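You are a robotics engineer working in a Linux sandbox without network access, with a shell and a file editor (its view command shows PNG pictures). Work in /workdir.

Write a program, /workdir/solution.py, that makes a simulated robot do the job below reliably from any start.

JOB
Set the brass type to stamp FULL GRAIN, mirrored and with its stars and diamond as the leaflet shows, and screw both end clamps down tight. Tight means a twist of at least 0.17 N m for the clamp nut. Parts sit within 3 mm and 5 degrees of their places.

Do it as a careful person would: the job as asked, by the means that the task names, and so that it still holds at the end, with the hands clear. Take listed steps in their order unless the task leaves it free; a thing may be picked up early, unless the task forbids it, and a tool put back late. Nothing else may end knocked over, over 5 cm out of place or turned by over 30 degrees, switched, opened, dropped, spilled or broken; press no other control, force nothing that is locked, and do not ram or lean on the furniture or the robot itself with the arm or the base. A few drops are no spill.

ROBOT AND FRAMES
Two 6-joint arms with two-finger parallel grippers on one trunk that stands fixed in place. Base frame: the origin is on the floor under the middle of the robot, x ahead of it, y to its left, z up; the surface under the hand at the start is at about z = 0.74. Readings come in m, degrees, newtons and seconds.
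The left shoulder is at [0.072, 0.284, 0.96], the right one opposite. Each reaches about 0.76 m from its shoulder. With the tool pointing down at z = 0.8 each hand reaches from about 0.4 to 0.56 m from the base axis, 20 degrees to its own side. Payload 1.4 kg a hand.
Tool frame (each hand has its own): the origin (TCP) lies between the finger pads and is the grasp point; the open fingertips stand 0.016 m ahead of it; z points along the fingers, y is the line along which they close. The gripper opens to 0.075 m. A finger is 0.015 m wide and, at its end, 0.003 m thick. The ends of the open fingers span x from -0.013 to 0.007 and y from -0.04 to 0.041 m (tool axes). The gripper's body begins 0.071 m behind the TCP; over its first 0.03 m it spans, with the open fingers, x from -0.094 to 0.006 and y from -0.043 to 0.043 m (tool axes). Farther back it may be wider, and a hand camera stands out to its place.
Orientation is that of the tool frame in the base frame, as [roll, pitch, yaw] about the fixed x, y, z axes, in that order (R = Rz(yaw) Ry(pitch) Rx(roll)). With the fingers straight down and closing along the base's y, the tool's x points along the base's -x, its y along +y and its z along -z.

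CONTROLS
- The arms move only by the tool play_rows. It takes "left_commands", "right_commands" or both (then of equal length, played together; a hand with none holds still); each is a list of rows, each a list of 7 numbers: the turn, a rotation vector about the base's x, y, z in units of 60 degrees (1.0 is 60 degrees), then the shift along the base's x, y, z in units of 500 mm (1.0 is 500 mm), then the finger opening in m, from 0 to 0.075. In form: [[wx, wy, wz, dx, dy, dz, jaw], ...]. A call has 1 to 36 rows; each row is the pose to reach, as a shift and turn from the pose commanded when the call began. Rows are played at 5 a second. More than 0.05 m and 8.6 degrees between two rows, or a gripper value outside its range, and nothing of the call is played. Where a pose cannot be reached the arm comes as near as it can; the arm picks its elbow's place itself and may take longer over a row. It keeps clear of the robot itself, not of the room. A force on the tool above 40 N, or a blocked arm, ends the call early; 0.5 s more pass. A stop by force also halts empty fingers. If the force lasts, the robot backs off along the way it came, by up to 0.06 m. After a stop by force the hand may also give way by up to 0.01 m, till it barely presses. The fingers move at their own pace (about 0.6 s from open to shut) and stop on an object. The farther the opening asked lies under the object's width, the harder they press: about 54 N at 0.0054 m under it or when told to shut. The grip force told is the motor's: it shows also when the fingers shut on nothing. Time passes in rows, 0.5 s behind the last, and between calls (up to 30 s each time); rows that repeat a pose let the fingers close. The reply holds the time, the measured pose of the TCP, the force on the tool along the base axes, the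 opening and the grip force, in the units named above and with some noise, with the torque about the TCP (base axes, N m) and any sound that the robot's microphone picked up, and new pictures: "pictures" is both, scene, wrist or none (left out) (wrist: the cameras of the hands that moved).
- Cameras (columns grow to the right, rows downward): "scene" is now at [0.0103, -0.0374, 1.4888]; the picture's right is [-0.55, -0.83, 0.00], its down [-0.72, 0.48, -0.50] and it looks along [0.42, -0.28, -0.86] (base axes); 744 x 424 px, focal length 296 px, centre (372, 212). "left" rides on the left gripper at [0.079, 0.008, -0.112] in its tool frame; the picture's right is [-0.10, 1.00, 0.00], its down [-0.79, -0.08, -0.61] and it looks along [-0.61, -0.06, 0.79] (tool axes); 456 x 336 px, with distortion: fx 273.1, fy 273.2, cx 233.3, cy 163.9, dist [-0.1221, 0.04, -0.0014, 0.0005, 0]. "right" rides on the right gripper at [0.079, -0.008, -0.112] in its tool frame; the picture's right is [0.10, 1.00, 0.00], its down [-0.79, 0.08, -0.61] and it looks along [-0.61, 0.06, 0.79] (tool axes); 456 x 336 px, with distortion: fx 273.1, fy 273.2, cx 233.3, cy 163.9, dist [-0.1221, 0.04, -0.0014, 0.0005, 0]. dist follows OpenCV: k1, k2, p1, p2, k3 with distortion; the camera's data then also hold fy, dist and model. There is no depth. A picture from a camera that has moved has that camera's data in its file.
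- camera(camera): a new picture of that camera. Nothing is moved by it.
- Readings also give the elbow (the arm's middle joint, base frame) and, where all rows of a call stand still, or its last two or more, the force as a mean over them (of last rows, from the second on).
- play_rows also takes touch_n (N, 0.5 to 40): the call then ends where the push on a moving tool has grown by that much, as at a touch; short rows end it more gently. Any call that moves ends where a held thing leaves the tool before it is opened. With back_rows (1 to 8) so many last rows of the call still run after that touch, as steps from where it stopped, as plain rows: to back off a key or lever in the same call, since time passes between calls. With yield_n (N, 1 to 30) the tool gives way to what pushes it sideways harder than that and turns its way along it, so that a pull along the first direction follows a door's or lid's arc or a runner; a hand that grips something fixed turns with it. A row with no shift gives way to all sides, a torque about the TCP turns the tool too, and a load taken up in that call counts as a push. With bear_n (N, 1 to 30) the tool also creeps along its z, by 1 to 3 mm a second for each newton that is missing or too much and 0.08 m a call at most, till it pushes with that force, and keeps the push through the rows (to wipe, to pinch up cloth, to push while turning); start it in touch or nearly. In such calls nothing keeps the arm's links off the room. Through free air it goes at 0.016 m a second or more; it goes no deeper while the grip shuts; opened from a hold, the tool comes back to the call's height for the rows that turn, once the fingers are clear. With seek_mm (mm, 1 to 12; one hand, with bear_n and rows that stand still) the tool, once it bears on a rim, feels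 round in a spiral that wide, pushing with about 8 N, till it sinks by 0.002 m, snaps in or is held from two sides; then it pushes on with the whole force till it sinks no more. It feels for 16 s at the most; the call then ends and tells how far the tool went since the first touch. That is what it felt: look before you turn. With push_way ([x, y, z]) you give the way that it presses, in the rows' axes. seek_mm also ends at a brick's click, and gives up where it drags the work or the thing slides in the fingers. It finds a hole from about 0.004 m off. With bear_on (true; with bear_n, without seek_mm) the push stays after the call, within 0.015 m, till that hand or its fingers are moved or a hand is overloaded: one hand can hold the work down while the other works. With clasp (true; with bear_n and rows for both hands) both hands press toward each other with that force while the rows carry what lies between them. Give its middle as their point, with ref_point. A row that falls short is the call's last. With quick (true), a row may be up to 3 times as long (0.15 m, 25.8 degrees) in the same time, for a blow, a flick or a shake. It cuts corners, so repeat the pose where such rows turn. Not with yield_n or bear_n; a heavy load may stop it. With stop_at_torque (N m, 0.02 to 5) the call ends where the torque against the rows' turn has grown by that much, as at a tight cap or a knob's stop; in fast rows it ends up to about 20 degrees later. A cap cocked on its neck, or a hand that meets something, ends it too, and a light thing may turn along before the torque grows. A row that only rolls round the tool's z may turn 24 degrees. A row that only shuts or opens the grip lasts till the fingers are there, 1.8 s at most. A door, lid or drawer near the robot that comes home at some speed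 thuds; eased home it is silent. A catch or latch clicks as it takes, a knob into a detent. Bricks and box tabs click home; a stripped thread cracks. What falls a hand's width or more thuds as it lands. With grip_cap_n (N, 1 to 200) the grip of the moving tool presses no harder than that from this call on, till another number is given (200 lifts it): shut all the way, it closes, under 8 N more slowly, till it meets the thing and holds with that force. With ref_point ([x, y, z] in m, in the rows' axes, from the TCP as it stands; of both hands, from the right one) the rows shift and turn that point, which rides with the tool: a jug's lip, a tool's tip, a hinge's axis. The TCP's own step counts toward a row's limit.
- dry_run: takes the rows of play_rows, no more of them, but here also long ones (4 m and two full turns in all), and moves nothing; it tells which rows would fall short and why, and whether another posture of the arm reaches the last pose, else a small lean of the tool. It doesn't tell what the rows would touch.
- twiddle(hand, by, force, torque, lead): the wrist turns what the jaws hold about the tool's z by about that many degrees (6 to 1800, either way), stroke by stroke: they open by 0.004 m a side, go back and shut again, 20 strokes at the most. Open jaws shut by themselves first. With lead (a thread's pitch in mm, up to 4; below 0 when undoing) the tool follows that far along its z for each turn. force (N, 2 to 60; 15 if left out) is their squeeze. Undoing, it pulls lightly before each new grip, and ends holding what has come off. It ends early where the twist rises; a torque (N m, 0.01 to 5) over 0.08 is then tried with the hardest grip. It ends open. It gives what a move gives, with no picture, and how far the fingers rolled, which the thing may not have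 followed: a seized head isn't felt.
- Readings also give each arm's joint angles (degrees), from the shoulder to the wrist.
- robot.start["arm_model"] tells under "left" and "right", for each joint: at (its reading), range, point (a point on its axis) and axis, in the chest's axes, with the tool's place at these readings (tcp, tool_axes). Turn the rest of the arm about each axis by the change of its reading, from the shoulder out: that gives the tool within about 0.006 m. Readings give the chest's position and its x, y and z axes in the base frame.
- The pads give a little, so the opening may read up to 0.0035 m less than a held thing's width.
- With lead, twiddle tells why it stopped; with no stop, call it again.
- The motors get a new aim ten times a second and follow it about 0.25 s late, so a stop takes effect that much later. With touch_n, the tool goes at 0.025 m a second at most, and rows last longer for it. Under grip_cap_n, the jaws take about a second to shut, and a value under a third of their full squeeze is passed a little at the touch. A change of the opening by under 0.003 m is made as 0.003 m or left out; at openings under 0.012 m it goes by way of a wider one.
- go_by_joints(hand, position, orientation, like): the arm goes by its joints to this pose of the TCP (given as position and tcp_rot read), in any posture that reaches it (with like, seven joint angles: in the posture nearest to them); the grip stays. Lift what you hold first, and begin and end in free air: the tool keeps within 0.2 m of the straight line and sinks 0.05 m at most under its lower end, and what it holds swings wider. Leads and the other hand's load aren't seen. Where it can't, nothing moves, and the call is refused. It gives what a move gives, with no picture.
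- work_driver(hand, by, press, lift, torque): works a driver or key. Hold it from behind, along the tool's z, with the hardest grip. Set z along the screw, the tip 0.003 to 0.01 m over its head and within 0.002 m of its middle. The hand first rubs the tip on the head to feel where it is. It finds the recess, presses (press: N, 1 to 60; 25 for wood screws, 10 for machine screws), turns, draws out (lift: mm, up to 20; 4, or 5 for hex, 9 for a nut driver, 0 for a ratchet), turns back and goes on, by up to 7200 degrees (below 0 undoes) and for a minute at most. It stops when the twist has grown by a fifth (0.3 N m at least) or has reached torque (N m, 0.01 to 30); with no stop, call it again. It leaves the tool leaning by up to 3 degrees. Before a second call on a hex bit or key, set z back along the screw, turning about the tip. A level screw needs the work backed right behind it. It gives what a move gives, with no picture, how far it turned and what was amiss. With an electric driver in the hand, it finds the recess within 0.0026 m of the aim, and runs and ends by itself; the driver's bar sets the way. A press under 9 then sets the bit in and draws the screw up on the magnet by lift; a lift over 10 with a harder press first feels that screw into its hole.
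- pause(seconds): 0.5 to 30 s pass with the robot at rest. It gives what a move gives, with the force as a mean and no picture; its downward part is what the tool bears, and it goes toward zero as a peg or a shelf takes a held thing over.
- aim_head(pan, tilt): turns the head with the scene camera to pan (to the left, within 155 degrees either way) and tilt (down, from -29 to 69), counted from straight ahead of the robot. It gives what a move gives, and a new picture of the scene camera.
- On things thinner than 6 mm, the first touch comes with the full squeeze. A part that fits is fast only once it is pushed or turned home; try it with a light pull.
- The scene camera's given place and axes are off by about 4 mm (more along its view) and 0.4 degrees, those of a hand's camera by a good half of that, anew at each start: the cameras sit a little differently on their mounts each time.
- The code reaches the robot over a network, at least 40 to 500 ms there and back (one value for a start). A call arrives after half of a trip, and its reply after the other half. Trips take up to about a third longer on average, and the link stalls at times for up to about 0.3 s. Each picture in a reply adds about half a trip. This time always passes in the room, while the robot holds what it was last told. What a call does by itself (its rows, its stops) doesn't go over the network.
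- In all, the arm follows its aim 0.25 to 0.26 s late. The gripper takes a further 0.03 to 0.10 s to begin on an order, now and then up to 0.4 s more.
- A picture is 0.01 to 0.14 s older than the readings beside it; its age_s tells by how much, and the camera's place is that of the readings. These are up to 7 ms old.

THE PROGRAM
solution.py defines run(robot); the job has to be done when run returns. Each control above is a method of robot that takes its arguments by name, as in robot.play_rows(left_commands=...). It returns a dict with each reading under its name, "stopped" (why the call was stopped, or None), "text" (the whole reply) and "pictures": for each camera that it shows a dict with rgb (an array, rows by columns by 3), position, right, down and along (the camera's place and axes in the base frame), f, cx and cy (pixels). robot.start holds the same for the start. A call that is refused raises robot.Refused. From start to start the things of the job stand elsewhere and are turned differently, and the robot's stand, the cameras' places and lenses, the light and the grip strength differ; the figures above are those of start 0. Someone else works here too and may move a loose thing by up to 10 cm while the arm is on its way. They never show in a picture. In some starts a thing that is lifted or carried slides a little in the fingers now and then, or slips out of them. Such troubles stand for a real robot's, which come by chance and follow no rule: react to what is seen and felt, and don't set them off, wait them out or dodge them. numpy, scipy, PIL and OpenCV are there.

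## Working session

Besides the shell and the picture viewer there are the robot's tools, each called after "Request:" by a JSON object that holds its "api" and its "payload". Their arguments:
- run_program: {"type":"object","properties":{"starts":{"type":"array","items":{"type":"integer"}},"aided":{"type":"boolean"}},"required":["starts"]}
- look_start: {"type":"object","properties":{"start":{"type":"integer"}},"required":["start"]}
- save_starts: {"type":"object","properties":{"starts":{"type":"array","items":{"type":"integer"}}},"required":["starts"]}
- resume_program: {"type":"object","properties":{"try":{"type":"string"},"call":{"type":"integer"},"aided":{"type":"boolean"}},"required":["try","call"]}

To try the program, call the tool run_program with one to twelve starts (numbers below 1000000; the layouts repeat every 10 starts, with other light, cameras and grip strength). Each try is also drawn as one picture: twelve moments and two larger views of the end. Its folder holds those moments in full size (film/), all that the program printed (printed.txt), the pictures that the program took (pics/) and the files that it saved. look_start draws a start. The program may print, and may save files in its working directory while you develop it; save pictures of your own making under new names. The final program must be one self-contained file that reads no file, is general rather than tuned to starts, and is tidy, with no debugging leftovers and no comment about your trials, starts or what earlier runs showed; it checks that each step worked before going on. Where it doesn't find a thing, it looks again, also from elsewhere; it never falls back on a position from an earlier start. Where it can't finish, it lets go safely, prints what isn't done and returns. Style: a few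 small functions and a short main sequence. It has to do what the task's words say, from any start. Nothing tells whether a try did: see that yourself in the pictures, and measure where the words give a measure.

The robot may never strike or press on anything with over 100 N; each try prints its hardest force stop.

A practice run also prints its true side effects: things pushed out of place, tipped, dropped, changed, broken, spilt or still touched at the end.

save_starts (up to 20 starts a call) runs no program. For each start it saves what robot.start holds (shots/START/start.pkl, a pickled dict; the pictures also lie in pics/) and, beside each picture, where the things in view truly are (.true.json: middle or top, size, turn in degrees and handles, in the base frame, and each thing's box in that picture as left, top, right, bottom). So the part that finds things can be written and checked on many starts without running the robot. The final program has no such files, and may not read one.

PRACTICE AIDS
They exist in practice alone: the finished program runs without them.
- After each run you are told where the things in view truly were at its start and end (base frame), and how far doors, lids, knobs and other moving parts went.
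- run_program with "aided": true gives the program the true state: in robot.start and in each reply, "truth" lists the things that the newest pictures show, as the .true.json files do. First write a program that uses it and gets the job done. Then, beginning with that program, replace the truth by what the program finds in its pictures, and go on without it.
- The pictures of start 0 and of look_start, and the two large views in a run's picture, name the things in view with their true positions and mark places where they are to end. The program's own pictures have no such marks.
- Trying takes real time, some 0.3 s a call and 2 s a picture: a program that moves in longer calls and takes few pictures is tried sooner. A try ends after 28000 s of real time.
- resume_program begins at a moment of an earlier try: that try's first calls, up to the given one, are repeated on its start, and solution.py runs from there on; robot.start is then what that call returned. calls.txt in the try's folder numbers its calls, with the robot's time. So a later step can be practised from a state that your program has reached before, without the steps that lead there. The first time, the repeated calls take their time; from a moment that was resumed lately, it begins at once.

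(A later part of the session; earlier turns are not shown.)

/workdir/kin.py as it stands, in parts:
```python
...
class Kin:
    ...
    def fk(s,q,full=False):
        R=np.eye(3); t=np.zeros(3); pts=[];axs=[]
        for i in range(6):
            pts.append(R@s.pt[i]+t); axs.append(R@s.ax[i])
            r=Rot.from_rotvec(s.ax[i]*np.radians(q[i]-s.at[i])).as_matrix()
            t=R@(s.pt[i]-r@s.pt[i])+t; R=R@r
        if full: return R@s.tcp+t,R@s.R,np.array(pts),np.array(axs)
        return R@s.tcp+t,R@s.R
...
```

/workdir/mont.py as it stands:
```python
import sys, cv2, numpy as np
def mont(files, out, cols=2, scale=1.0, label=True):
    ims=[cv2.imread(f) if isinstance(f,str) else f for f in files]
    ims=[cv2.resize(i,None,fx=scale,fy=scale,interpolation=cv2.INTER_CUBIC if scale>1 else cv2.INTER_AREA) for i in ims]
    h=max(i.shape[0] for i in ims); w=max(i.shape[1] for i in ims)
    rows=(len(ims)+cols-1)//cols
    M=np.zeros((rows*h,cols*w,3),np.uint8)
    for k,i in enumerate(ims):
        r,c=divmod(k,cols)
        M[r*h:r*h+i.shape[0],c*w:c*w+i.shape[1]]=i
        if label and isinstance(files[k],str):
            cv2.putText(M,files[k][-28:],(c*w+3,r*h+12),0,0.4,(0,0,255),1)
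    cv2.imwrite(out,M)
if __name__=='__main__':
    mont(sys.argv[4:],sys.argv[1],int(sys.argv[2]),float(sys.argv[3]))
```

View /workdir/v/a.png

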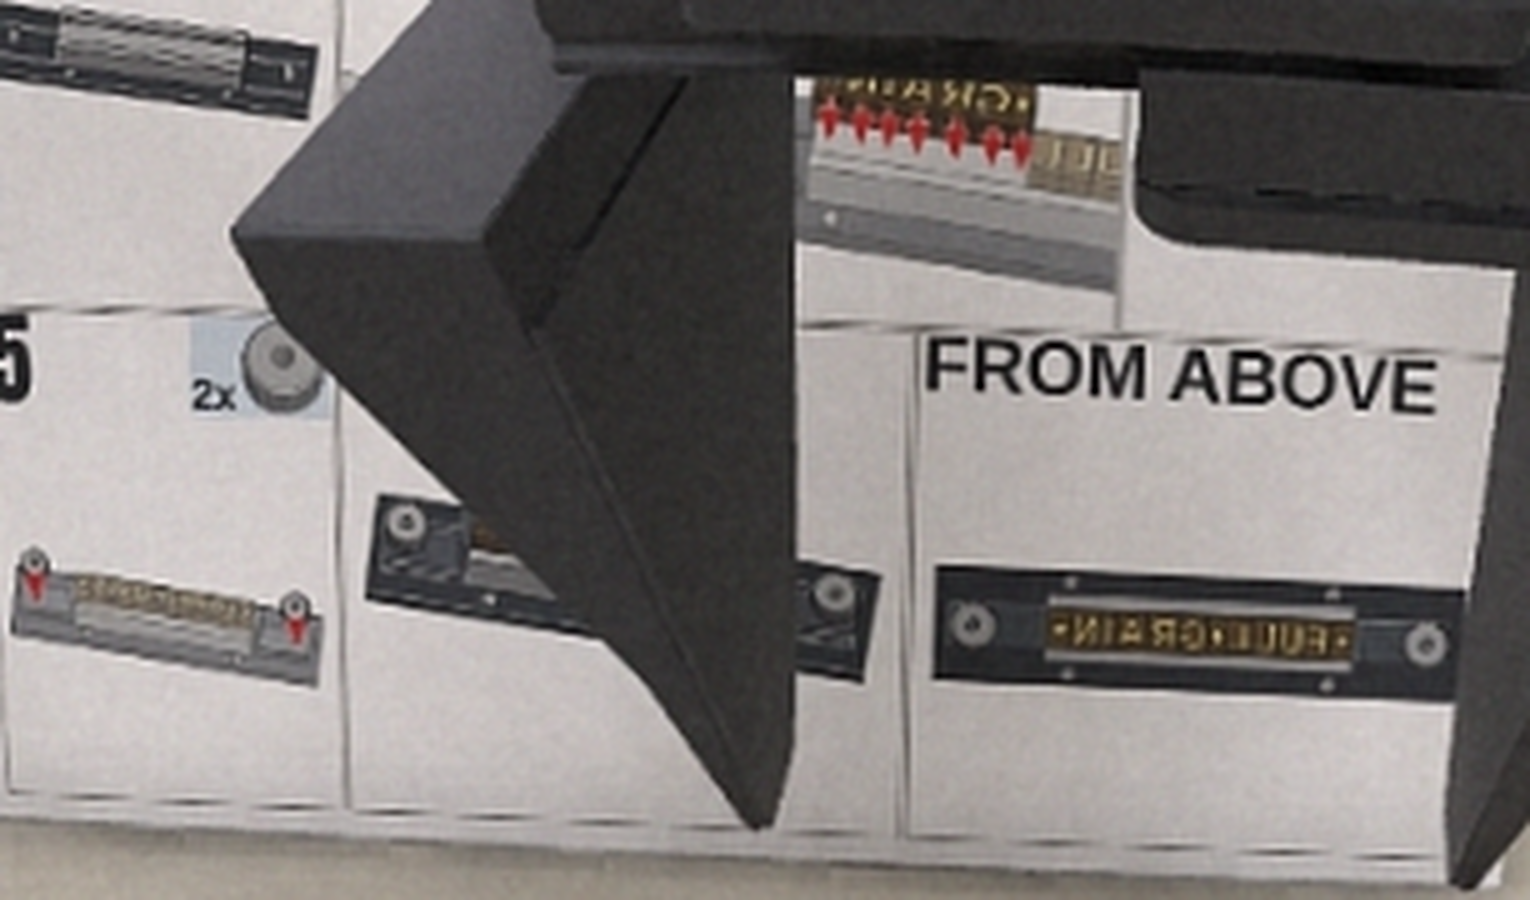

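```bash
cd /workdir; cat > lib0.py <<'E'
import numpy as np, cv2, pickle, time
from scipy.spatial.transform import Rotation as Rot
DOWN=np.diag([-1.,1.,-1.])
def Rz(d): return Rot.from_euler('z',d,degrees=True).as_matrix()
def Ry(d): return Rot.from_euler('y',d,degrees=True).as_matrix()
def Rx(d): return Rot.from_euler('x',d,degrees=True).as_matrix()
LIM=np.array([[-148,173],[-88,118],[2,175],[-88,88],[2,178],[-118,118]],float)
def ik(h,p,R):
    s=1 if h=='right' else -1
    W=p-0.044*R[:,0]-0.1662*R[:,2]-np.array([0.06,-0.3*s,0.96])
    yaw=np.arctan2(W[1],W[0]); Rl=Rz(-np.degrees(yaw))@R
    z=Rl[:,2]; b=np.arcsin(z[1]); a=np.arctan2(-z[2],z[0])
    r=np.hypot(W[0],W[1])-0.02-0.0741*np.cos(a); hgt=W[2]+0.0741*np.sin(a)
    L1,L2=0.264,np.hypot(0.245,0.06); d=np.hypot(r,hgt)
    c=(d*d-L1*L1-L2*L2)/(2*L1*L2)
    if abs(c)>1: return None
    e=np.arccos(c)
    q2=np.arctan2(r,hgt)-np.arctan2(L2*np.sin(e),L1+L2*np.cos(e))
    q4=e+np.arctan2(0.06,0.245)
    q5=a-q2-(q4-np.pi/2)
    M=(Ry(np.degrees(a))@Rz(np.degrees(b))).T@Rl
    roll=np.arctan2(M[2,1],M[1,1])
    return np.degrees([s*yaw,q2,q4,q5,np.pi/2-s*b,s*roll])
def margin(h,p,R):
    q=ik(h,np.array(p,float),R)
    if q is None: return -99
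    return min((q-LIM[:,0]).min(),(LIM[:,1]-q).min(),q[2]-25)
class Bot:
    def __init__(s,robot):
        s.r=robot; s.last=robot.start; s.jaw={'left':robot.start['left_opening'],'right':robot.start['right_opening']}; s.log=[]
    def pose(s,h):
        return np.array(s.last[h+'_position']), Rot.from_euler('xyz',s.last[h+'_tcp_rot'],degrees=True).as_matrix()
    def rel(s,h,dp=(0,0,0),w=(0,0,0),jaw=None,step=0.04,astep=8,hold=0,**kw):
        dp=np.array(dp,float); w=np.array(w,float)
        if jaw is not None: s.jaw[h]=jaw
        n=int(max(1,np.ceil(np.linalg.norm(dp)/step),np.ceil(np.linalg.norm(w)/astep)))
        rows=[list(w*k/n/60)+list(dp*k/n/0.5)+[s.jaw[h]] for k in range(1,n+1)]
        rows+= [rows[-1]]*hold
        s.last=s.r.play_rows(**{h+'_commands':[[float(x) for x in r] for r in rows]},**kw)
        if s.last['stopped']: print('STOPPED',s.last['stopped'])
        return s.last
    def go(s,h,p,R,**kw):
        p0,R0=s.pose(h); p=np.array(p,float)
        m=margin(h,p,R)
        if m<0: print('unreachable',h,p,m,ik(h,p,R)); return None
        w=Rot.from_matrix(R@R0.T).as_rotvec(degrees=True)
        s.rel(h,np.array(p)-p0,w,**kw)
        p1,R1=s.pose(h)
        print(h,'go',np.round(p,4),'err mm',np.round((p1-p)*1000,1),'deg',np.round(Rot.from_matrix(R1@R.T).as_rotvec(degrees=True),1),'F',s.last[h+'_contact_force'],'t',s.last['time'],'m',round(m))
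        if np.linalg.norm(p1-p)>0.012: print(s.last['text'])
        return s.last
    def pic(s,c):
        r=s.r.camera(camera=c); r['state']={k:v for k,v in s.last.items() if k not in('pictures','truth')}; s.log.append(r); return r['pictures'][c]
    def save(s,name='log.pkl'):
        pickle.dump(s.log,open(name,'wb'))
E
cat > t1.py <<'E'
from lib0 import *
from kin import Kin
np.set_printoptions(precision=2,suppress=True,linewidth=200)
d=pickle.load(open('shots/0/start.pkl','rb'))
for h in('left','right'):
    k=Kin(d['arm_model'][h])
    for q in ([10,40,60,50,70,30],[-20,60,40,20,120,-80]):
        p,R=k.fk(np.array(q,float)); print(q,ik(h,p,R))
# holder places
import json
for s in range(10):
    d=pickle.load(open(f'shots/{s}/start.pkl','rb'))
E
python3 t1.py
cat > body.py <<'E'
def run(robot):
    b=Bot(robot)
    h='right'
    b.go(h,[0.45,-0.15,0.92],Ry(-20)@DOWN)
    o=np.array([0.658,0.186,0.74]); ex=np.array([0.024,-0.43,0]); ey=np.array([0.165,0.005,0.26])
    n=np.cross(ex,ey); n/=np.linalg.norm(n)
    if n[0]>0: n=-n
    R=Rz(20)@Ry(-55)@DOWN
    b.go(h,[0.58,-0.15,0.92],R)
    for (a,c,d) in [(0.8,0.42,0.04),(0.62,0.72,0.04),(0.87,0.72,0.04)]:
        p=o+a*ex+c*ey+n*d
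        if b.go(h,p,R,step=0.03,hold=1): b.pic(h)
    b.go(h,[0.5,-0.15,0.92],Ry(-25)@DOWN)
    b.go(h,[0.35,-0.35,0.92],DOWN)
    h='left'
    R=Rz(-20)@Ry(-55)@DOWN
    b.go(h,[0.4,0.3,0.95],Ry(-20)@DOWN)
    b.go(h,[0.55,0.1,0.92],R)
    for (a,c,d) in [(0.45,0.42,0.04),(0.38,0.72,0.04),(0.15,0.72,0.04),(0.15,0.42,0.04)]:
        p=o+a*ex+c*ey+n*d
        if b.go(h,p,R,step=0.03,hold=1): b.pic(h)
    b.go(h,[0.5,0.15,0.88],Rz(-20)@Ry(-25)@DOWN)
    for p,R in [([0.46,0.26,0.80],DOWN),([0.47,0.26,0.79],Rz(60)@DOWN),([0.46,0.24,0.79],Rz(-90)@DOWN),([0.48,0.13,0.81],Rz(-90)@DOWN),([0.48,0.08,0.81],Rz(-90)@DOWN),([0.48,0.12,0.80],Rz(-90)@Ry(-25)@DOWN),([0.47,0.13,0.80],Rz(-45)@Ry(-25)@DOWN),([0.47,0.13,0.80],Ry(-25)@DOWN),([0.47,0.13,0.80],Rz(60)@Ry(-15)@DOWN),
                ([0.41,0.08,0.79],DOWN),([0.39,0.08,0.785],Ry(-30)@DOWN),([0.41,-0.01,0.79],Rz(-45)@DOWN),([0.34,-0.03,0.80],Rz(-45)@Ry(15)@DOWN)]:
        if b.go(h,p,R,step=0.03,hold=1): b.pic(h)
    b.go(h,[0.35,0.1,0.92],DOWN)
    b.go(h,[0.3,0.35,0.92],DOWN)
    h='right'
    b.go(h,[0.35,-0.15,0.88],DOWN)
    for p,R in [([0.42,-0.07,0.79],DOWN),([0.37,-0.11,0.79],DOWN),([0.29,-0.11,0.79],DOWN),([0.38,-0.25,0.79],DOWN),([0.38,-0.23,0.79],Rz(90)@DOWN),([0.48,-0.07,0.81],Rz(90)@DOWN),([0.48,-0.03,0.81],Rz(90)@DOWN),([0.48,-0.07,0.81],Rz(45)@Ry(-20)@DOWN),([0.48,-0.07,0.81],Ry(-20)@DOWN),([0.62,-0.25,0.80],Ry(-35)@DOWN),([0.55,-0.33,0.79],Ry(-20)@DOWN)]:
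        if b.go(h,p,R,step=0.03,hold=1): b.pic(h)
    b.go(h,[0.35,-0.35,0.92],DOWN)
    b.pic('scene')
    b.save()
E
cat lib0.py body.py > solution.py
```

```text
[10, 40, 60, 50, 70, 30] [10.   40.01 59.98 50.   70.   30.  ]
[-20, 60, 40, 20, 120, -80] [-19.99  60.05  39.91  20.03 120.01 -79.99]
[10, 40, 60, 50, 70, 30] [10.   39.99 60.02 49.99 70.   30.  ]
[-20, 60, 40, 20, 120, -80] [-20.    60.03  39.93  20.03 119.99 -80.  ]
```

Request:
{"api": "run_program", "payload": {"starts": [5], "aided": true}}

```text
start 5: the program ran to its end; ended at 72 s after 62 calls; force stops 1, the hardest at 40 N; side effects: none; picture: runs/004_start5/film.png
truly, at the start (base frame, m): star type middle [0.73, -0.314, 0.752], turned 74.0 degrees; letter f type middle [0.618, -0.285, 0.752], turned -20.0 degrees; letter u type middle [0.27, -0.109, 0.752], turned 11.0 degrees; letter l type middle [0.354, -0.109, 0.752], turned 88.0 degrees; diamond type middle [0.389, -0.007, 0.752], turned 54.0 degrees; letter g type middle [0.547, 0.012, 0.752], turned -124.0 degrees; letter r type middle [0.619, 0.003, 0.752], turned 175.0 degrees; letter a type middle [0.4, -0.073, 0.752], turned -89.0 degrees; letter i type middle [0.364, -0.229, 0.752], turned 123.0 degrees; letter n type middle [0.374, -0.281, 0.752], turned 146.0 degrees; star type middle [0.623, -0.237, 0.752], turned 78.0 degrees; end clamp middle [0.463, 0.262, 0.757], turned 162.0 degrees; end clamp middle [0.591, 0.08, 0.757], turned -66.0 degrees; clamp nut middle [0.393, 0.079, 0.751], turned -24.0 degrees; clamp nut middle [0.318, -0.032, 0.751], turned 54.0 degrees; letter o type middle [0.438, -0.184, 0.761], turned -90.0 degrees
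truly, at the end (base frame, m): star type middle [0.73, -0.314, 0.752], turned 74.0 degrees; letter f type middle [0.618, -0.285, 0.752], turned -20.0 degrees; letter u type middle [0.27, -0.109, 0.752], turned 11.0 degrees; letter l type middle [0.354, -0.109, 0.752], turned 88.0 degrees; letter l type middle [0.544, -0.336, 0.752], turned -155.0 degrees; diamond type middle [0.389, -0.007, 0.752], turned 54.0 degrees; letter g type middle [0.547, 0.012, 0.752], turned -124.0 degrees; letter r type middle [0.619, 0.003, 0.752], turned 175.0 degrees; letter a type middle [0.4, -0.073, 0.752], turned -89.0 degrees; letter i type middle [0.364, -0.229, 0.752], turned 123.0 degrees; letter n type middle [0.374, -0.281, 0.752], turned 146.0 degrees; star type middle [0.691, -0.27, 0.752], turned 71.0 degrees; end clamp middle [0.463, 0.262, 0.757], turned 162.0 degrees; end clamp middle [0.591, 0.08, 0.757], turned -66.0 degrees; clamp nut middle [0.393, 0.079, 0.751], turned -24.0 degrees; clamp nut middle [0.318, -0.032, 0.751], turned 54.0 degrees
 58.9]
stops so far: 1, the hardest at 40 N
unreachable left [ 0.34 -0.03  0.8 ] -99 None
left go [0.35 0.1  0.92] err mm [-69.4 -49.9 -16.3] deg [-20.8   2.7   3.7] F [1.9, -1.0, -0.4] t 43.8 m 20
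time: 43.8
left_position: [0.2806, 0.0501, 0.9037]
left_tcp_rot: [-159.3, -3.3, -176.9]
left_contact_force: [1.9, -1.0, -0.4]
left_ft_torque: [0.06, -0.02, -0.03]
left_opening: 0.075
left_grasp_force: 0.0
left_joint angles: [34.9, 13.0, 0.0, 111.2, 45.2, 71.8, 40.3]
left_elbow: [0.1251, 0.2551, 1.2169]
right_position: [0.3519, -0.3511, 0.9258]
right_tcp_rot: [-179.7, 0.0, 179.6]
right_contact_force: [0.0, -0.1, -0.3]
right_ft_torque: [0.02, 0.01, -0.01]
right_opening: 0.075
right_grasp_force: 0.1
right_joint angles: [-8.5, 15.8, 0.0, 99.0, 65.2, 90.3, -8.1]
right_elbow: [0.1509, -0.3139, 1.2141]
left joints allow a turn about the tool's z of: [170.0, -70.0]
chest position: [0.0001, 0.0001, 0.9599]
chest axes: [[1.0, 0.0, 0.0], [0.0, 1.0, 0.0], [0.0, 0.0, 1.0]]
head pan, tilt: [-1.1, 58.9]
stops so far: 1, the hardest at 40 N
left go [0.3  0.35 0.92] err mm [-2.1 -1.7  0.4] deg [-0.7 -0.3  0.7] F [-2.0, -0.9, -1.1] t 45.9 m 26
right go [ 0.35 -0.15  0.88] err mm [-1.4  1.4  0.9] deg [ 0.2  0.2 -0.1] F [-3.1, -1.9, -1.2] t 47.7 m 30
right go [ 0.42 -0.07  0.79] err mm [ 2.9 -0.6  0.6] deg [ 0.2 -0.6  0.1] F [-4.3, -1.8, 0.0] t 49.5 m 33
right go [ 0.37 -0.11  0.79] err mm [-2.6 -1.  -2.6] deg [-0.4  0.7 -0.3] F [3.0, 2.4, -0.4] t 50.9 m 44
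right go [ 0.29 -0.11  0.79] err mm [-0.2  1.9  0.5] deg [0.1 0.  0.3] F [0.6, 1.4, 0.5] t 52.3 m 52
right go [ 0.38 -0.25  0.79] err mm [-0.4 -1.3  0.5] deg [-0.3 -0.6 -0.3] F [-1.3, -0.5, 0.1] t 54.4 m 48
right go [ 0.38 -0.23  0.79] err mm [ 1.  -1.3 -0.8] deg [-0.2  0.5 -0.1] F [1.0, 1.1, -1.3] t 57.6 m 48
right go [ 0.48 -0.07  0.81] err mm [-2.2  0.3  1.9] deg [ 0.2 -0.3  0.6] F [-3.7, -2.4, 0.7] t 59.9 m 20
right go [ 0.48 -0.03  0.81] err mm [4.6 0.2 0.7] deg [ 0.4 -0.7  0.1] F [-4.5, -3.6, 0.9] t 61.1 m 3
right go [ 0.48 -0.07  0.81] err mm [-3.6 -1.2 -3. ] deg [-0.2  1.3  0.2] F [3.5, 1.1, -0.7] t 63.3 m 53
right go [ 0.48 -0.07  0.81] err mm [1.9 1.1 2.5] deg [ 0.4 -0.5  0.1] F [-0.2, -0.5, 0.0] t 65.4 m 51
right go [ 0.62 -0.25  0.8 ] err mm [-2.5  0.8  1.7] deg [-0.3  0.4 -0.8] F [-3.6, -1.0, 0.3] t 67.8 m 50
right go [ 0.55 -0.33  0.79] err mm [ 1.7  0.  -5.4] deg [-0.2 -0.5  0. ] F [4.9, -0.1, -1.2] t 69.5 m 54
right go [ 0.35 -0.35  0.92] err mm [-1.5 -0.4  1. ] deg [ 0.8 -0.  -0.3] F [2.5, 0.9, 0.3] t 71.5 m 24
```

```bash
cd /workdir; grep -v -E "^(left_|right_|chest|head|time)" runs/004_start5/printed.txt; ls runs/004_start5/pics/*.png | wc -l;  python3 - <<'E'
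import pickle,cv2
from mont import mont
L=pickle.load(open('runs/004_start5/log.pkl','rb'))
ims=[list(r['pictures'].values())[0]['rgb'][:,:,::-1].copy() for r in L]
print(len(ims))
mont([i[::-1,::-1].copy() for i in ims[:6]],'v/a.png',3,1.4)
for k,i in enumerate(ims): cv2.putText(i,str(k),(5,20),0,.6,(0,0,255),2)
mont(ims[6:18],'v/b.png',4,1)
mont(ims[18:-1],'v/c.png',4,1)
E
```

```text
right go [ 0.45 -0.15  0.92] err mm [-3.5 -0.4 -0.8] deg [0.3 0.3 0.4] F [-3.2, -1.9, 0.0] t 1.4 m 39
right go [ 0.58 -0.15  0.92] err mm [ 2.  -1.2  1.8] deg [-0.1 -0.3 -0.6] F [1.2, 0.3, 0.1] t 3.1 m 74
right go [ 0.7128 -0.1578  0.8706] err mm [-0.1  0.7  1. ] deg [ 0.2 -0.5 -0.2] F [-5.4, -1.5, 0.0] t 4.9 m 29
unreachable right [ 0.75796061 -0.07888201  0.94863504] -99 None
unreachable right [ 0.76396061 -0.18638201  0.94863504] -99 None
right go [ 0.5  -0.15  0.92] err mm [ 1.2  3.3 -5. ] deg [0.4 0.2 0.7] F [4.4, 0.8, -0.2] t 6.7 m 42
right go [ 0.35 -0.35  0.92] err mm [ 2.2 -1.   5.7] deg [-0.3  0.  -0.4] F [3.1, -1.0, 0.4] t 8.7 m 24
left go [0.4  0.3  0.95] err mm [-2.3 -0.7  1.9] deg [-0.3  0.5 -0.4] F [-3.3, -0.4, -0.8] t 10.3 m 39
left go [0.55 0.1  0.92] err mm [ 2.9 -0.8 -2.1] deg [-0.4 -0.1  0.4] F [-3.0, 1.7, 0.6] t 12.2 m 71
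unreachable left [ 0.70438061 -0.00728201  0.87063504] -99 None
unreachable left [0.75220061 0.02431799 0.94863504] -99 None
unreachable left [0.74668061 0.12321799 0.94863504] -99 None
left go [0.6972 0.1217 0.8706] err mm [0.6 1.  3.4] deg [-0.1 -0.7  0.6] F [-5.0, 0.9, 0.2] t 14.2 m 33
left go [0.5  0.15 0.88] err mm [-0.3 -0.8 -3.5] deg [-0.2  0.2 -1.1] F [3.3, -1.3, -0.2] t 15.8 m 52
left go [0.46 0.26 0.8 ] err mm [-0.3  0.1  1.5] deg [ 0.1  0.2 -0. ] F [-3.0, -0.5, 0.3] t 17.6 m 35
left go [0.47 0.26 0.79] err mm [-2.9  1.1 -1.5] deg [ 0.1  0.5 -0. ] F [4.4, -0.7, -1.2] t 20.0 m 39
left go [0.46 0.24 0.79] err mm [ 2.3  0.  -0.6] deg [0.1 0.4 0.8] F [2.4, -0.2, -0.1] t 24.7 m 42
left go [0.48 0.13 0.81] err mm [ 1.9 -1.8  0. ] deg [-0.5 -0.4 -0.7] F [-3.9, 1.4, 0.0] t 26.3 m 28
left go [0.48 0.08 0.81] err mm [-0.6 -1.   2.1] deg [-0.   0.2 -0. ] F [-5.1, 3.3, 0.3] t 27.6 m 22
left go [0.48 0.12 0.8 ] err mm [-1.6  3.6 -4.1] deg [0.8 0.4 0.6] F [2.5, 0.2, -0.9] t 29.3 m 45
left go [0.47 0.13 0.8 ] err mm [-1.4  0.   1.3] deg [-0.2 -0.1 -0.6] F [0.9, 0.1, 0.1] t 31.3 m 68
left go [0.47 0.13 0.8 ] err mm [-15.2   4.1   0.6] deg [ 1.   3.6 -1.9] F [-7.3, 3.8, 5.8] t 33.4 m 68
left joints allow a turn about the tool's z of: [140.0, -90.0]
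left go [0.47 0.13 0.8 ] err mm [-17.5  -9.1   3.6] deg [ 2.1  6.3 -1.6] F [-11.8, -1.9, 4.8] t 35.8 m 36
left joints allow a turn about the tool's z of: [210.0, -30.0]
left go [0.41 0.08 0.79] err mm [59.3 30.9  7.5] deg [  1.  -11.4   7.2] F [3.2, 12.6, 19.7] t 38.4 m 36
left joints allow a turn about the tool's z of: [150.0, -80.0]
STOPPED stopped in row 3 (left hand): the force on the tool passed its limit at 40 N (the readings are from after the stop); the commanded pose is now the measured one
left go [0.39  0.08  0.785] err mm [68.  15.1  8.4] deg [-1.4 12.2  5.3] F [-2.1, 1.1, 0.3] t 39.5 m 56
left joints allow a turn about the tool's z of: [150.0, -80.0]
stops so far: 1, the hardest at 40 N
stopped in row 3 (left hand): the force on the tool passed its limit at 40 N (the readings are from after the stop); the commanded pose is now the measured one
left go [ 0.41 -0.01  0.79] err mm [66.5 48.3 12. ] deg [ 13.7 -15.6  -4.5] F [17.7, 21.1, 4.3] t 41.7 m 20
left joints allow a turn about the tool's z of: [110.0, -120.0]
stops so far: 1, the hardest at 40 N
unreachable left [ 0.34 -0.03  0.8 ] -99 None
left go [0.35 0.1  0.92] err mm [-69.4 -49.9 -16.3] deg [-20.8   2.7   3.7] F [1.9, -1.0, -0.4] t 43.8 m 20
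left joints allow a turn about the tool's z of: [170.0, -70.0]
stops so far: 1, the hardest at 40 N
left go [0.3  0.35 0.92] err mm [-2.1 -1.7  0.4] deg [-0.7 -0.3  0.7] F [-2.0, -0.9, -1.1] t 45.9 m 26
right go [ 0.35 -0.15  0.88] err mm [-1.4  1.4  0.9] deg [ 0.2  0.2 -0.1] F [-3.1, -1.9, -1.2] t 47.7 m 30
right go [ 0.42 -0.07  0.79] err mm [ 2.9 -0.6  0.6] deg [ 0.2 -0.6  0.1] F [-4.3, -1.8, 0.0] t 49.5 m 33
right go [ 0.37 -0.11  0.79] err mm [-2.6 -1.  -2.6] deg [-0.4  0.7 -0.3] F [3.0, 2.4, -0.4] t 50.9 m 44
right go [ 0.29 -0.11  0.79] err mm [-0.2  1.9  0.5] deg [0.1 0.  0.3] F [0.6, 1.4, 0.5] t 52.3 m 52
right go [ 0.38 -0.25  0.79] err mm [-0.4 -1.3  0.5] deg [-0.3 -0.6 -0.3] F [-1.3, -0.5, 0.1] t 54.4 m 48
right go [ 0.38 -0.23  0.79] err mm [ 1.  -1.3 -0.8] deg [-0.2  0.5 -0.1] F [1.0, 1.1, -1.3] t 57.6 m 48
right go [ 0.48 -0.07  0.81] err mm [-2.2  0.3  1.9] deg [ 0.2 -0.3  0.6] F [-3.7, -2.4, 0.7] t 59.9 m 20
right go [ 0.48 -0.03  0.81] err mm [4.6 0.2 0.7] deg [ 0.4 -0.7  0.1] F [-4.5, -3.6, 0.9] t 61.1 m 3
right go [ 0.48 -0.07  0.81] err mm [-3.6 -1.2 -3. ] deg [-0.2  1.3  0.2] F [3.5, 1.1, -0.7] t 63.3 m 53
right go [ 0.48 -0.07  0.81] err mm [1.9 1.1 2.5] deg [ 0.4 -0.5  0.1] F [-0.2, -0.5, 0.0] t 65.4 m 51
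right go [ 0.62 -0.25  0.8 ] err mm [-2.5  0.8  1.7] deg [-0.3  0.4 -0.8] F [-3.6, -1.0, 0.3] t 67.8 m 50
right go [ 0.55 -0.33  0.79] err mm [ 1.7  0.  -5.4] deg [-0.2 -0.5  0. ] F [4.9, -0.1, -1.2] t 69.5 m 54
right go [ 0.35 -0.35  0.92] err mm [-1.5 -0.4  1. ] deg [ 0.8 -0.  -0.3] F [2.5, 0.9, 0.3] t 71.5 m 24
29
26
```

View /workdir/v/a.png

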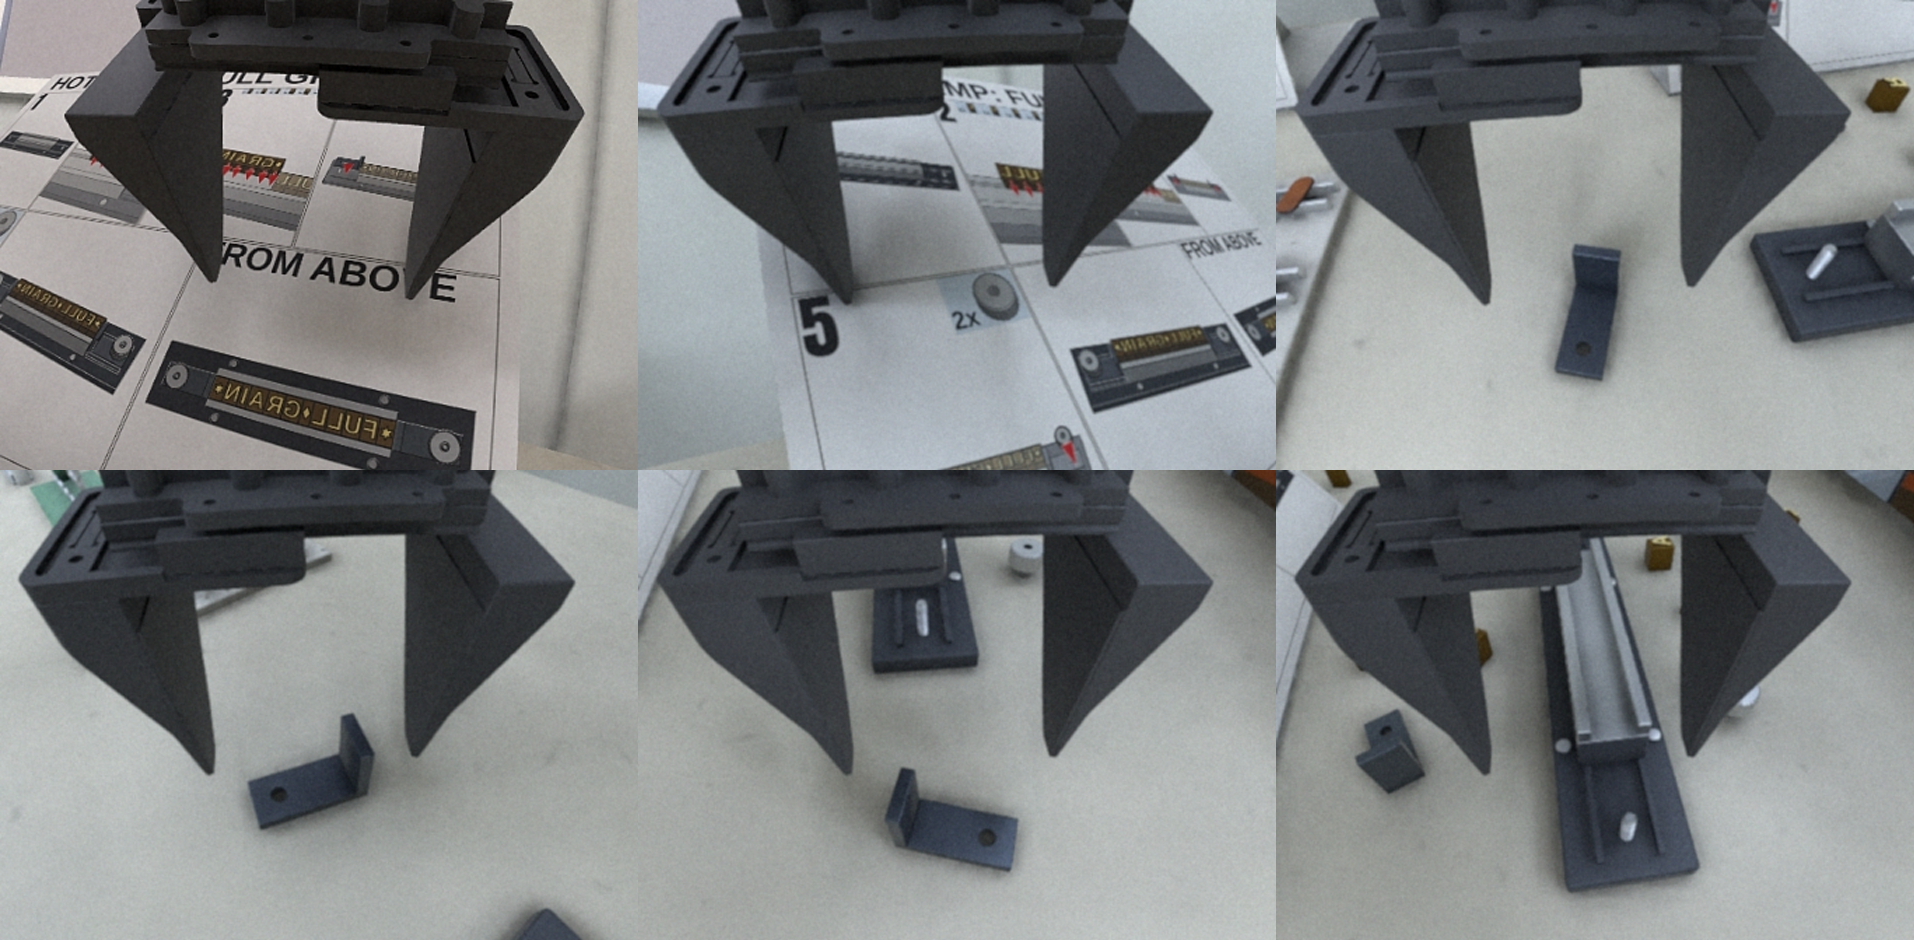

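View /workdir/v/b.png

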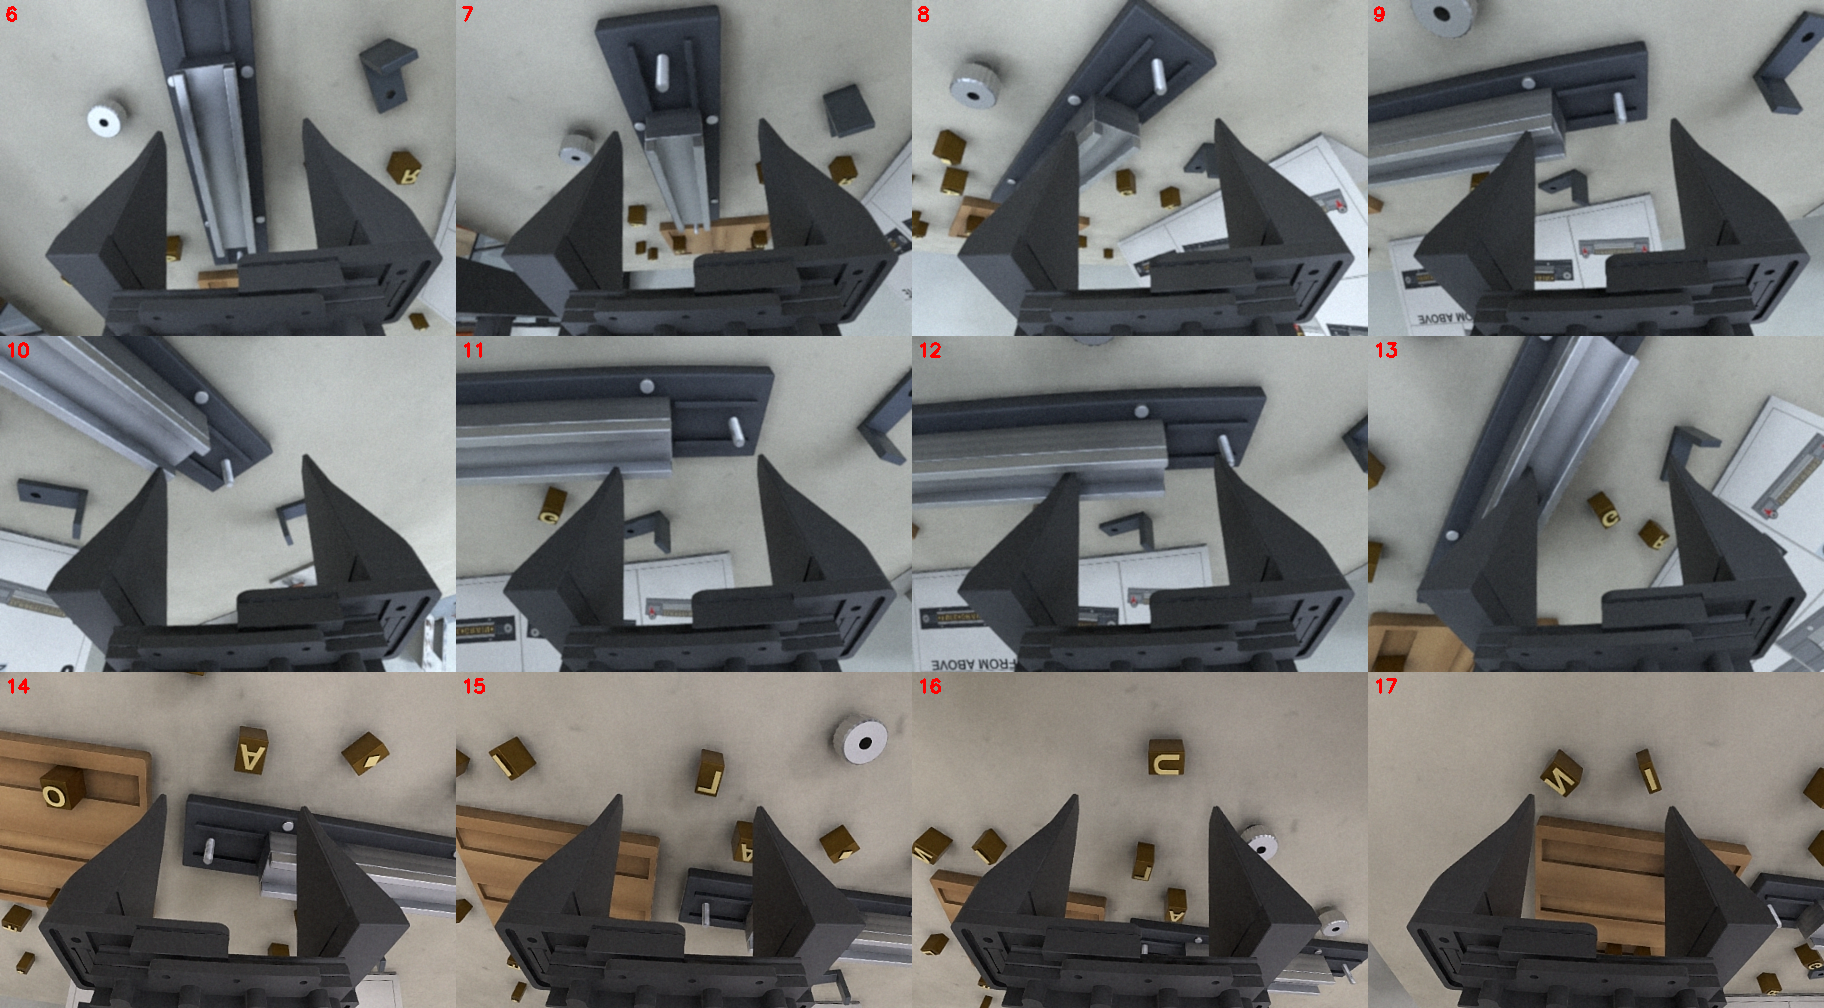

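View /workdir/v/c.png

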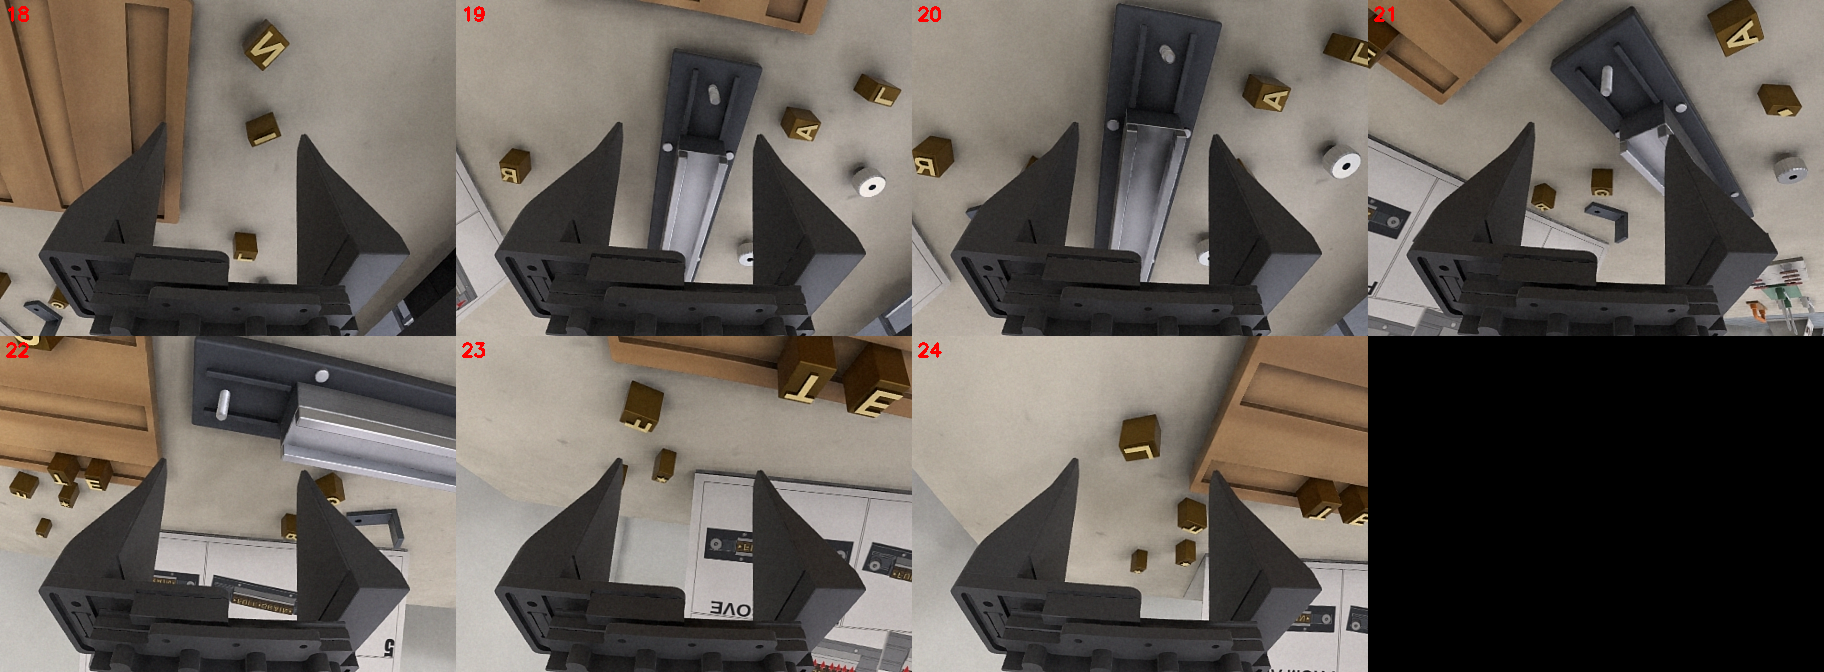

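```bash
cd /workdir; cat > cal0.py <<'E'
from lib0 import *
from scipy.optimize import least_squares
import itertools,sys
np.set_printoptions(precision=1,suppress=True,linewidth=200)
def camR(p): 
    M=np.c_[p['right'],p['down'],p['along']]; u,_,vt=np.linalg.svd(M); return u@vt
def proj(p,Rc,t,X):
    Y=(X-t)@Rc; x,y=Y[:,0]/Y[:,2],Y[:,1]/Y[:,2]
    if 'dist' in p:
        k1,k2,p1,p2,k3=p['dist']; r2=x*x+y*y; g=1+k1*r2+k2*r2*r2
        x,y=x*g+2*p1*x*y+p2*(r2+2*x*x),y*g+p1*(r2+2*y*y)+2*p2*x*y
    return np.c_[p['f']*x+p['cx'],p.get('fy',p['f'])*y+p['cy']]
SG=np.array(list(itertools.product([-.5,.5],repeat=3)))
def corners(t):
    c=np.array(t['centre']); c[2]=np.mean(t['foot_top_z'])
    return c+(SG*t['size'])@Rz(t['yaw']).T
def boxfit(p,things,tcp):
    th=[t for t in things if 'box' in t and 'type' in t['name']]
    R0,t0=camR(p),p['position']
    def f(x):
        dR=Rot.from_rotvec(x[:3],degrees=True).as_matrix()
        Rc=dR@R0; t=tcp+dR@(t0-tcp)+x[3:]/1000
        r=[]
        for a in th:
            uv=proj(p,Rc,t,corners(a)); r+=list(np.r_[uv.min(0),uv.max(0)]-a['box'])
        return np.r_[r,x*0.01]
    r=least_squares(f,np.zeros(6),loss='soft_l1')
    return r.x,r.fun[:-6],len(th)
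if __name__=='__main__':
  L=pickle.load(open(sys.argv[1],'rb'))
  print(L[3]['truth'])
  for k,r in enumerate(L):
    c,p=list(r['pictures'].items())[0]
    th=r['truth']
    if isinstance(th,dict): th=th.get(c,th.get('things'))
    st=r['state']
    tcp=np.array(st[c+'_position']) if c!='scene' else p['position']
    x,res,n=boxfit(p,th,tcp)
    print(k,c,n,'rot',x[:3],'mm',x[3:],'rms',round(float(np.sqrt(np.mean(res**2))),2) if n else 0, res.reshape(-1,4).mean(0) if n else '', st.get(c+'_joint angles'))
E
python3 cal0.py runs/004_start5/log.pkl
```

```text
[{'name': 'star type', 'centre': [0.73, -0.314, 0.752], 'size': [0.012, 0.02, 0.023], 'yaw': 74.0, 'tilt': 0, 'foot_top_z': [0.74, 0.763]}, {'name': 'letter u type', 'centre': [0.27, -0.109, 0.752], 'size': [0.014, 0.02, 0.023], 'yaw': 11.0, 'tilt': 0, 'foot_top_z': [0.74, 0.763]}, {'name': 'letter l type', 'centre': [0.354, -0.109, 0.752], 'size': [0.013, 0.02, 0.023], 'yaw': 88.0, 'tilt': 0, 'foot_top_z': [0.74, 0.763]}, {'name': 'diamond type', 'centre': [0.389, -0.007, 0.752], 'size': [0.009, 0.02, 0.023], 'yaw': 54.0, 'tilt': 0, 'foot_top_z': [0.74, 0.763]}, {'name': 'letter g type', 'centre': [0.547, 0.012, 0.752], 'size': [0.015, 0.02, 0.023], 'yaw': -124.0, 'tilt': 0, 'foot_top_z': [0.74, 0.763]}, {'name': 'letter r type', 'centre': [0.619, 0.003, 0.752], 'size': [0.016, 0.02, 0.023], 'yaw': 175.0, 'tilt': 0, 'foot_top_z': [0.74, 0.763]}, {'name': 'letter a type', 'centre': [0.4, -0.073, 0.752], 'size': [0.016, 0.02, 0.023], 'yaw': -89.0, 'tilt': 0, 'foot_top_z': [0.74, 0.763]}, {'name': 'letter i type', 'centre': [0.364, -0.229, 0.752], 'size': [0.008, 0.02, 0.023], 'yaw': 123.0, 'tilt': 0, 'foot_top_z': [0.74, 0.763]}, {'name': 'letter n type', 'centre': [0.374, -0.281, 0.752], 'size': [0.014, 0.02, 0.023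], 'yaw': 146.0, 'tilt': 0, 'foot_top_z': [0.74, 0.763]}, {'name': 'star type', 'centre': [0.623, -0.237, 0.752], 'size': [0.012, 0.02, 0.023], 'yaw': 78.0, 'tilt': 0, 'foot_top_z': [0.74, 0.763]}, {'name': 'end clamp', 'centre': [0.463, 0.262, 0.757], 'size': [0.05, 0.022, 0.034], 'yaw': 162.0, 'tilt': 0, 'foot_top_z': [0.74, 0.774]}, {'name': 'end clamp', 'centre': [0.591, 0.08, 0.757], 'size': [0.05, 0.022, 0.034], 'yaw': -66.0, 'tilt': 0, 'foot_top_z': [0.74, 0.774]}, {'name': 'clamp nut', 'centre': [0.393, 0.079, 0.751], 'size': [0.025, 0.025, 0.022], 'yaw': -24.0, 'tilt': 0, 'foot_top_z': [0.74, 0.762]}, {'name': 'clamp nut', 'centre': [0.318, -0.032, 0.751], 'size': [0.025, 0.025, 0.022], 'yaw': 54.0, 'tilt': 0, 'foot_top_z': [0.74, 0.762]}, {'name': 'painted tab', 'centre': [0.432, 0.438, 0.757], 'size': [0.016, 0.032, 0.002], 'yaw': -85.0, 'tilt': 0, 'foot_top_z': [0.756, 0.758]}, {'name': 'painted tab', 'centre': [0.5, 0.438, 0.757], 'size': [0.016, 0.032, 0.002], 'yaw': -87.0, 'tilt': 0, 'foot_top_z': [0.756, 0.758]}]
0 right 0 rot [0. 0. 0.] mm [0. 0. 0.] rms 0  [10.9, 60.0, 0.0, 54.6, 10.2, 82.6, -5.1]
1 left 0 rot [0. 0. 0.] mm [0. 0. 0.] rms 0  [14.8, 57.5, 0.0, 59.0, 7.9, 86.3, -2.7]
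2 left 0 rot [0. 0. 0.] mm [0. 0. 0.] rms 0  [5.2, 47.2, 0.0, 79.4, 53.6, 90.1, 5.2]
3 left 0 rot [0. 0. 0.] mm [0. 0. 0.] rms 0  [0.2, 45.4, 0.0, 86.0, 49.2, 90.1, 60.1]
4 left 0 rot [0. 0. 0.] mm [0. 0. 0.] rms 0  [14.5, 42.6, 0.0, 90.7, 47.1, 89.9, -74.8]
5 left 0 rot [0. 0. 0.] mm [0. 0. 0.] rms 0  [27.0, 52.3, 0.0, 67.8, 59.3, 89.7, -63.7]
6 left 0 rot [0. 0. 0.] mm [0. 0. 0.] rms 0  [32.3, 59.7, 0.0, 53.3, 67.1, 89.9, -57.8]
7 left 0 rot [0. 0. 0.] mm [0. 0. 0.] rms 0  [19.5, 44.9, 0.0, 84.3, 42.4, 67.2, -68.2]
8 left 0 rot [0. 0. 0.] mm [0. 0. 0.] rms 0  [20.9, 35.5, 0.0, 101.0, 20.4, 79.7, -22.7]
9 left 0 rot [0. 0. 0.] mm [0. 0. 0.] rms 0  [24.1, 35.3, 0.0, 100.6, 24.5, 98.7, 20.5]
10 left 0 rot [0. 0. 0.] mm [0. 0. 0.] rms 0  [24.4, 49.2, 0.0, 74.1, 61.4, 104.4, 82.5]
11 left 0 rot [0. 0. 0.] mm [0. 0. 0.] rms 0  [24.2, 47.4, 0.0, 78.8, 44.1, 96.2, 30.9]
12 left 0 rot [0. 0. 0.] mm [0. 0. 0.] rms 0  [27.5, 42.2, 0.0, 89.8, 32.7, 98.8, 31.9]
13 left 0 rot [0. 0. 0.] mm [0. 0. 0.] rms 0  [39.7, 67.5, 0.0, 43.0, 65.4, 110.3, -10.5]
14 right 0 rot [0. 0. 0.] mm [0. 0. 0.] rms 0  [29.4, 52.3, 0.0, 72.3, 54.7, 90.1, 29.4]
15 right 0 rot [0. 0. 0.] mm [0. 0. 0.] rms 0  [28.3, 39.9, 0.0, 96.3, 44.5, 90.0, 28.5]
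16 right 0 rot [0. 0. 0.] mm [0. 0. 0.] rms 0  [35.0, 27.5, 0.0, 116.7, 35.8, 89.9, 34.7]
17 right 0 rot [0. 0. 0.] mm [0. 0. 0.] rms 0  [7.7, 32.7, 0.0, 107.8, 39.0, 90.3, 8.0]
18 right 0 rot [0. 0. 0.] mm [0. 0. 0.] rms 0  [19.3, 29.2, 0.0, 114.3, 37.0, 90.0, -70.5]
19 right 0 rot [0. 0. 0.] mm [0. 0. 0.] rms 0  [33.3, 60.0, 0.0, 52.9, 66.8, 90.0, -57.3]
20 right 0 rot [0. 0. 0.] mm [0. 0. 0.] rms 0  [36.5, 73.4, 0.0, 26.7, 79.0, 90.1, -53.6]
21 right 0 rot [0. 0. 0.] mm [0. 0. 0.] rms 0  [28.1, 45.4, 0.0, 80.8, 35.8, 83.9, -16.0]
22 right 0 rot [0. 0. 0.] mm [0. 0. 0.] rms 0  [29.6, 45.3, 0.0, 79.7, 36.8, 99.6, 28.0]
23 right 0 rot [0. 0. 0.] mm [0. 0. 0.] rms 0  [6.0, 52.0, 0.0, 74.7, 19.0, 94.1, 5.4]
24 right 0 rot [0. 0. 0.] mm [0. 0. 0.] rms 0  [-3.5, 49.5, 0.0, 79.2, 30.8, 88.9, -3.4]
25 scene 0 rot [0. 0. 0.] mm [0. 0. 0.] rms 0  None
```

```bash
cd /workdir; cat > zoom.py <<'E'
import cv2,numpy as np,pickle
def img(r): return list(r['pictures'].values())[0]['rgb'][:,:,::-1].copy()
def zoom(im,x0,y0,x1,y1,s=5,gamma=1.0,grid=True):
    a=cv2.resize(im[y0:y1,x0:x1],None,fx=s,fy=s,interpolation=cv2.INTER_CUBIC)
    a=(255*(a/255.)**gamma).astype(np.uint8)
    if grid:
        for x in range((x0+19)//20*20,x1,20): cv2.putText(a,str(x),(int((x-x0+.5)*s)-8,10),0,.35,(0,0,255),1); cv2.line(a,(int((x-x0+.5)*s),12),(int((x-x0+.5)*s),18),(0,0,255))
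        for y in range((y0+19)//20*20,y1,20): cv2.putText(a,str(y),(8,int((y-y0+.5)*s)+3),0,.35,(0,0,255),1); cv2.line(a,(0,int((y-y0+.5)*s)),(6,int((y-y0+.5)*s)),(0,0,255))
    return a
E
python3 - <<'E'
from zoom import *
from mont import mont
L=pickle.load(open('runs/004_start5/log.pkl','rb'))
mont([zoom(img(L[20]),160,0,330,170,5,.6),zoom(img(L[22]),180,0,350,170,5,.6),zoom(img(L[21]),170,0,340,170,5,.6),zoom(img(L[0]),150,0,380,110,3.7,.6)],'v/a.png',2,1)
E
```

```text
(no output)
```

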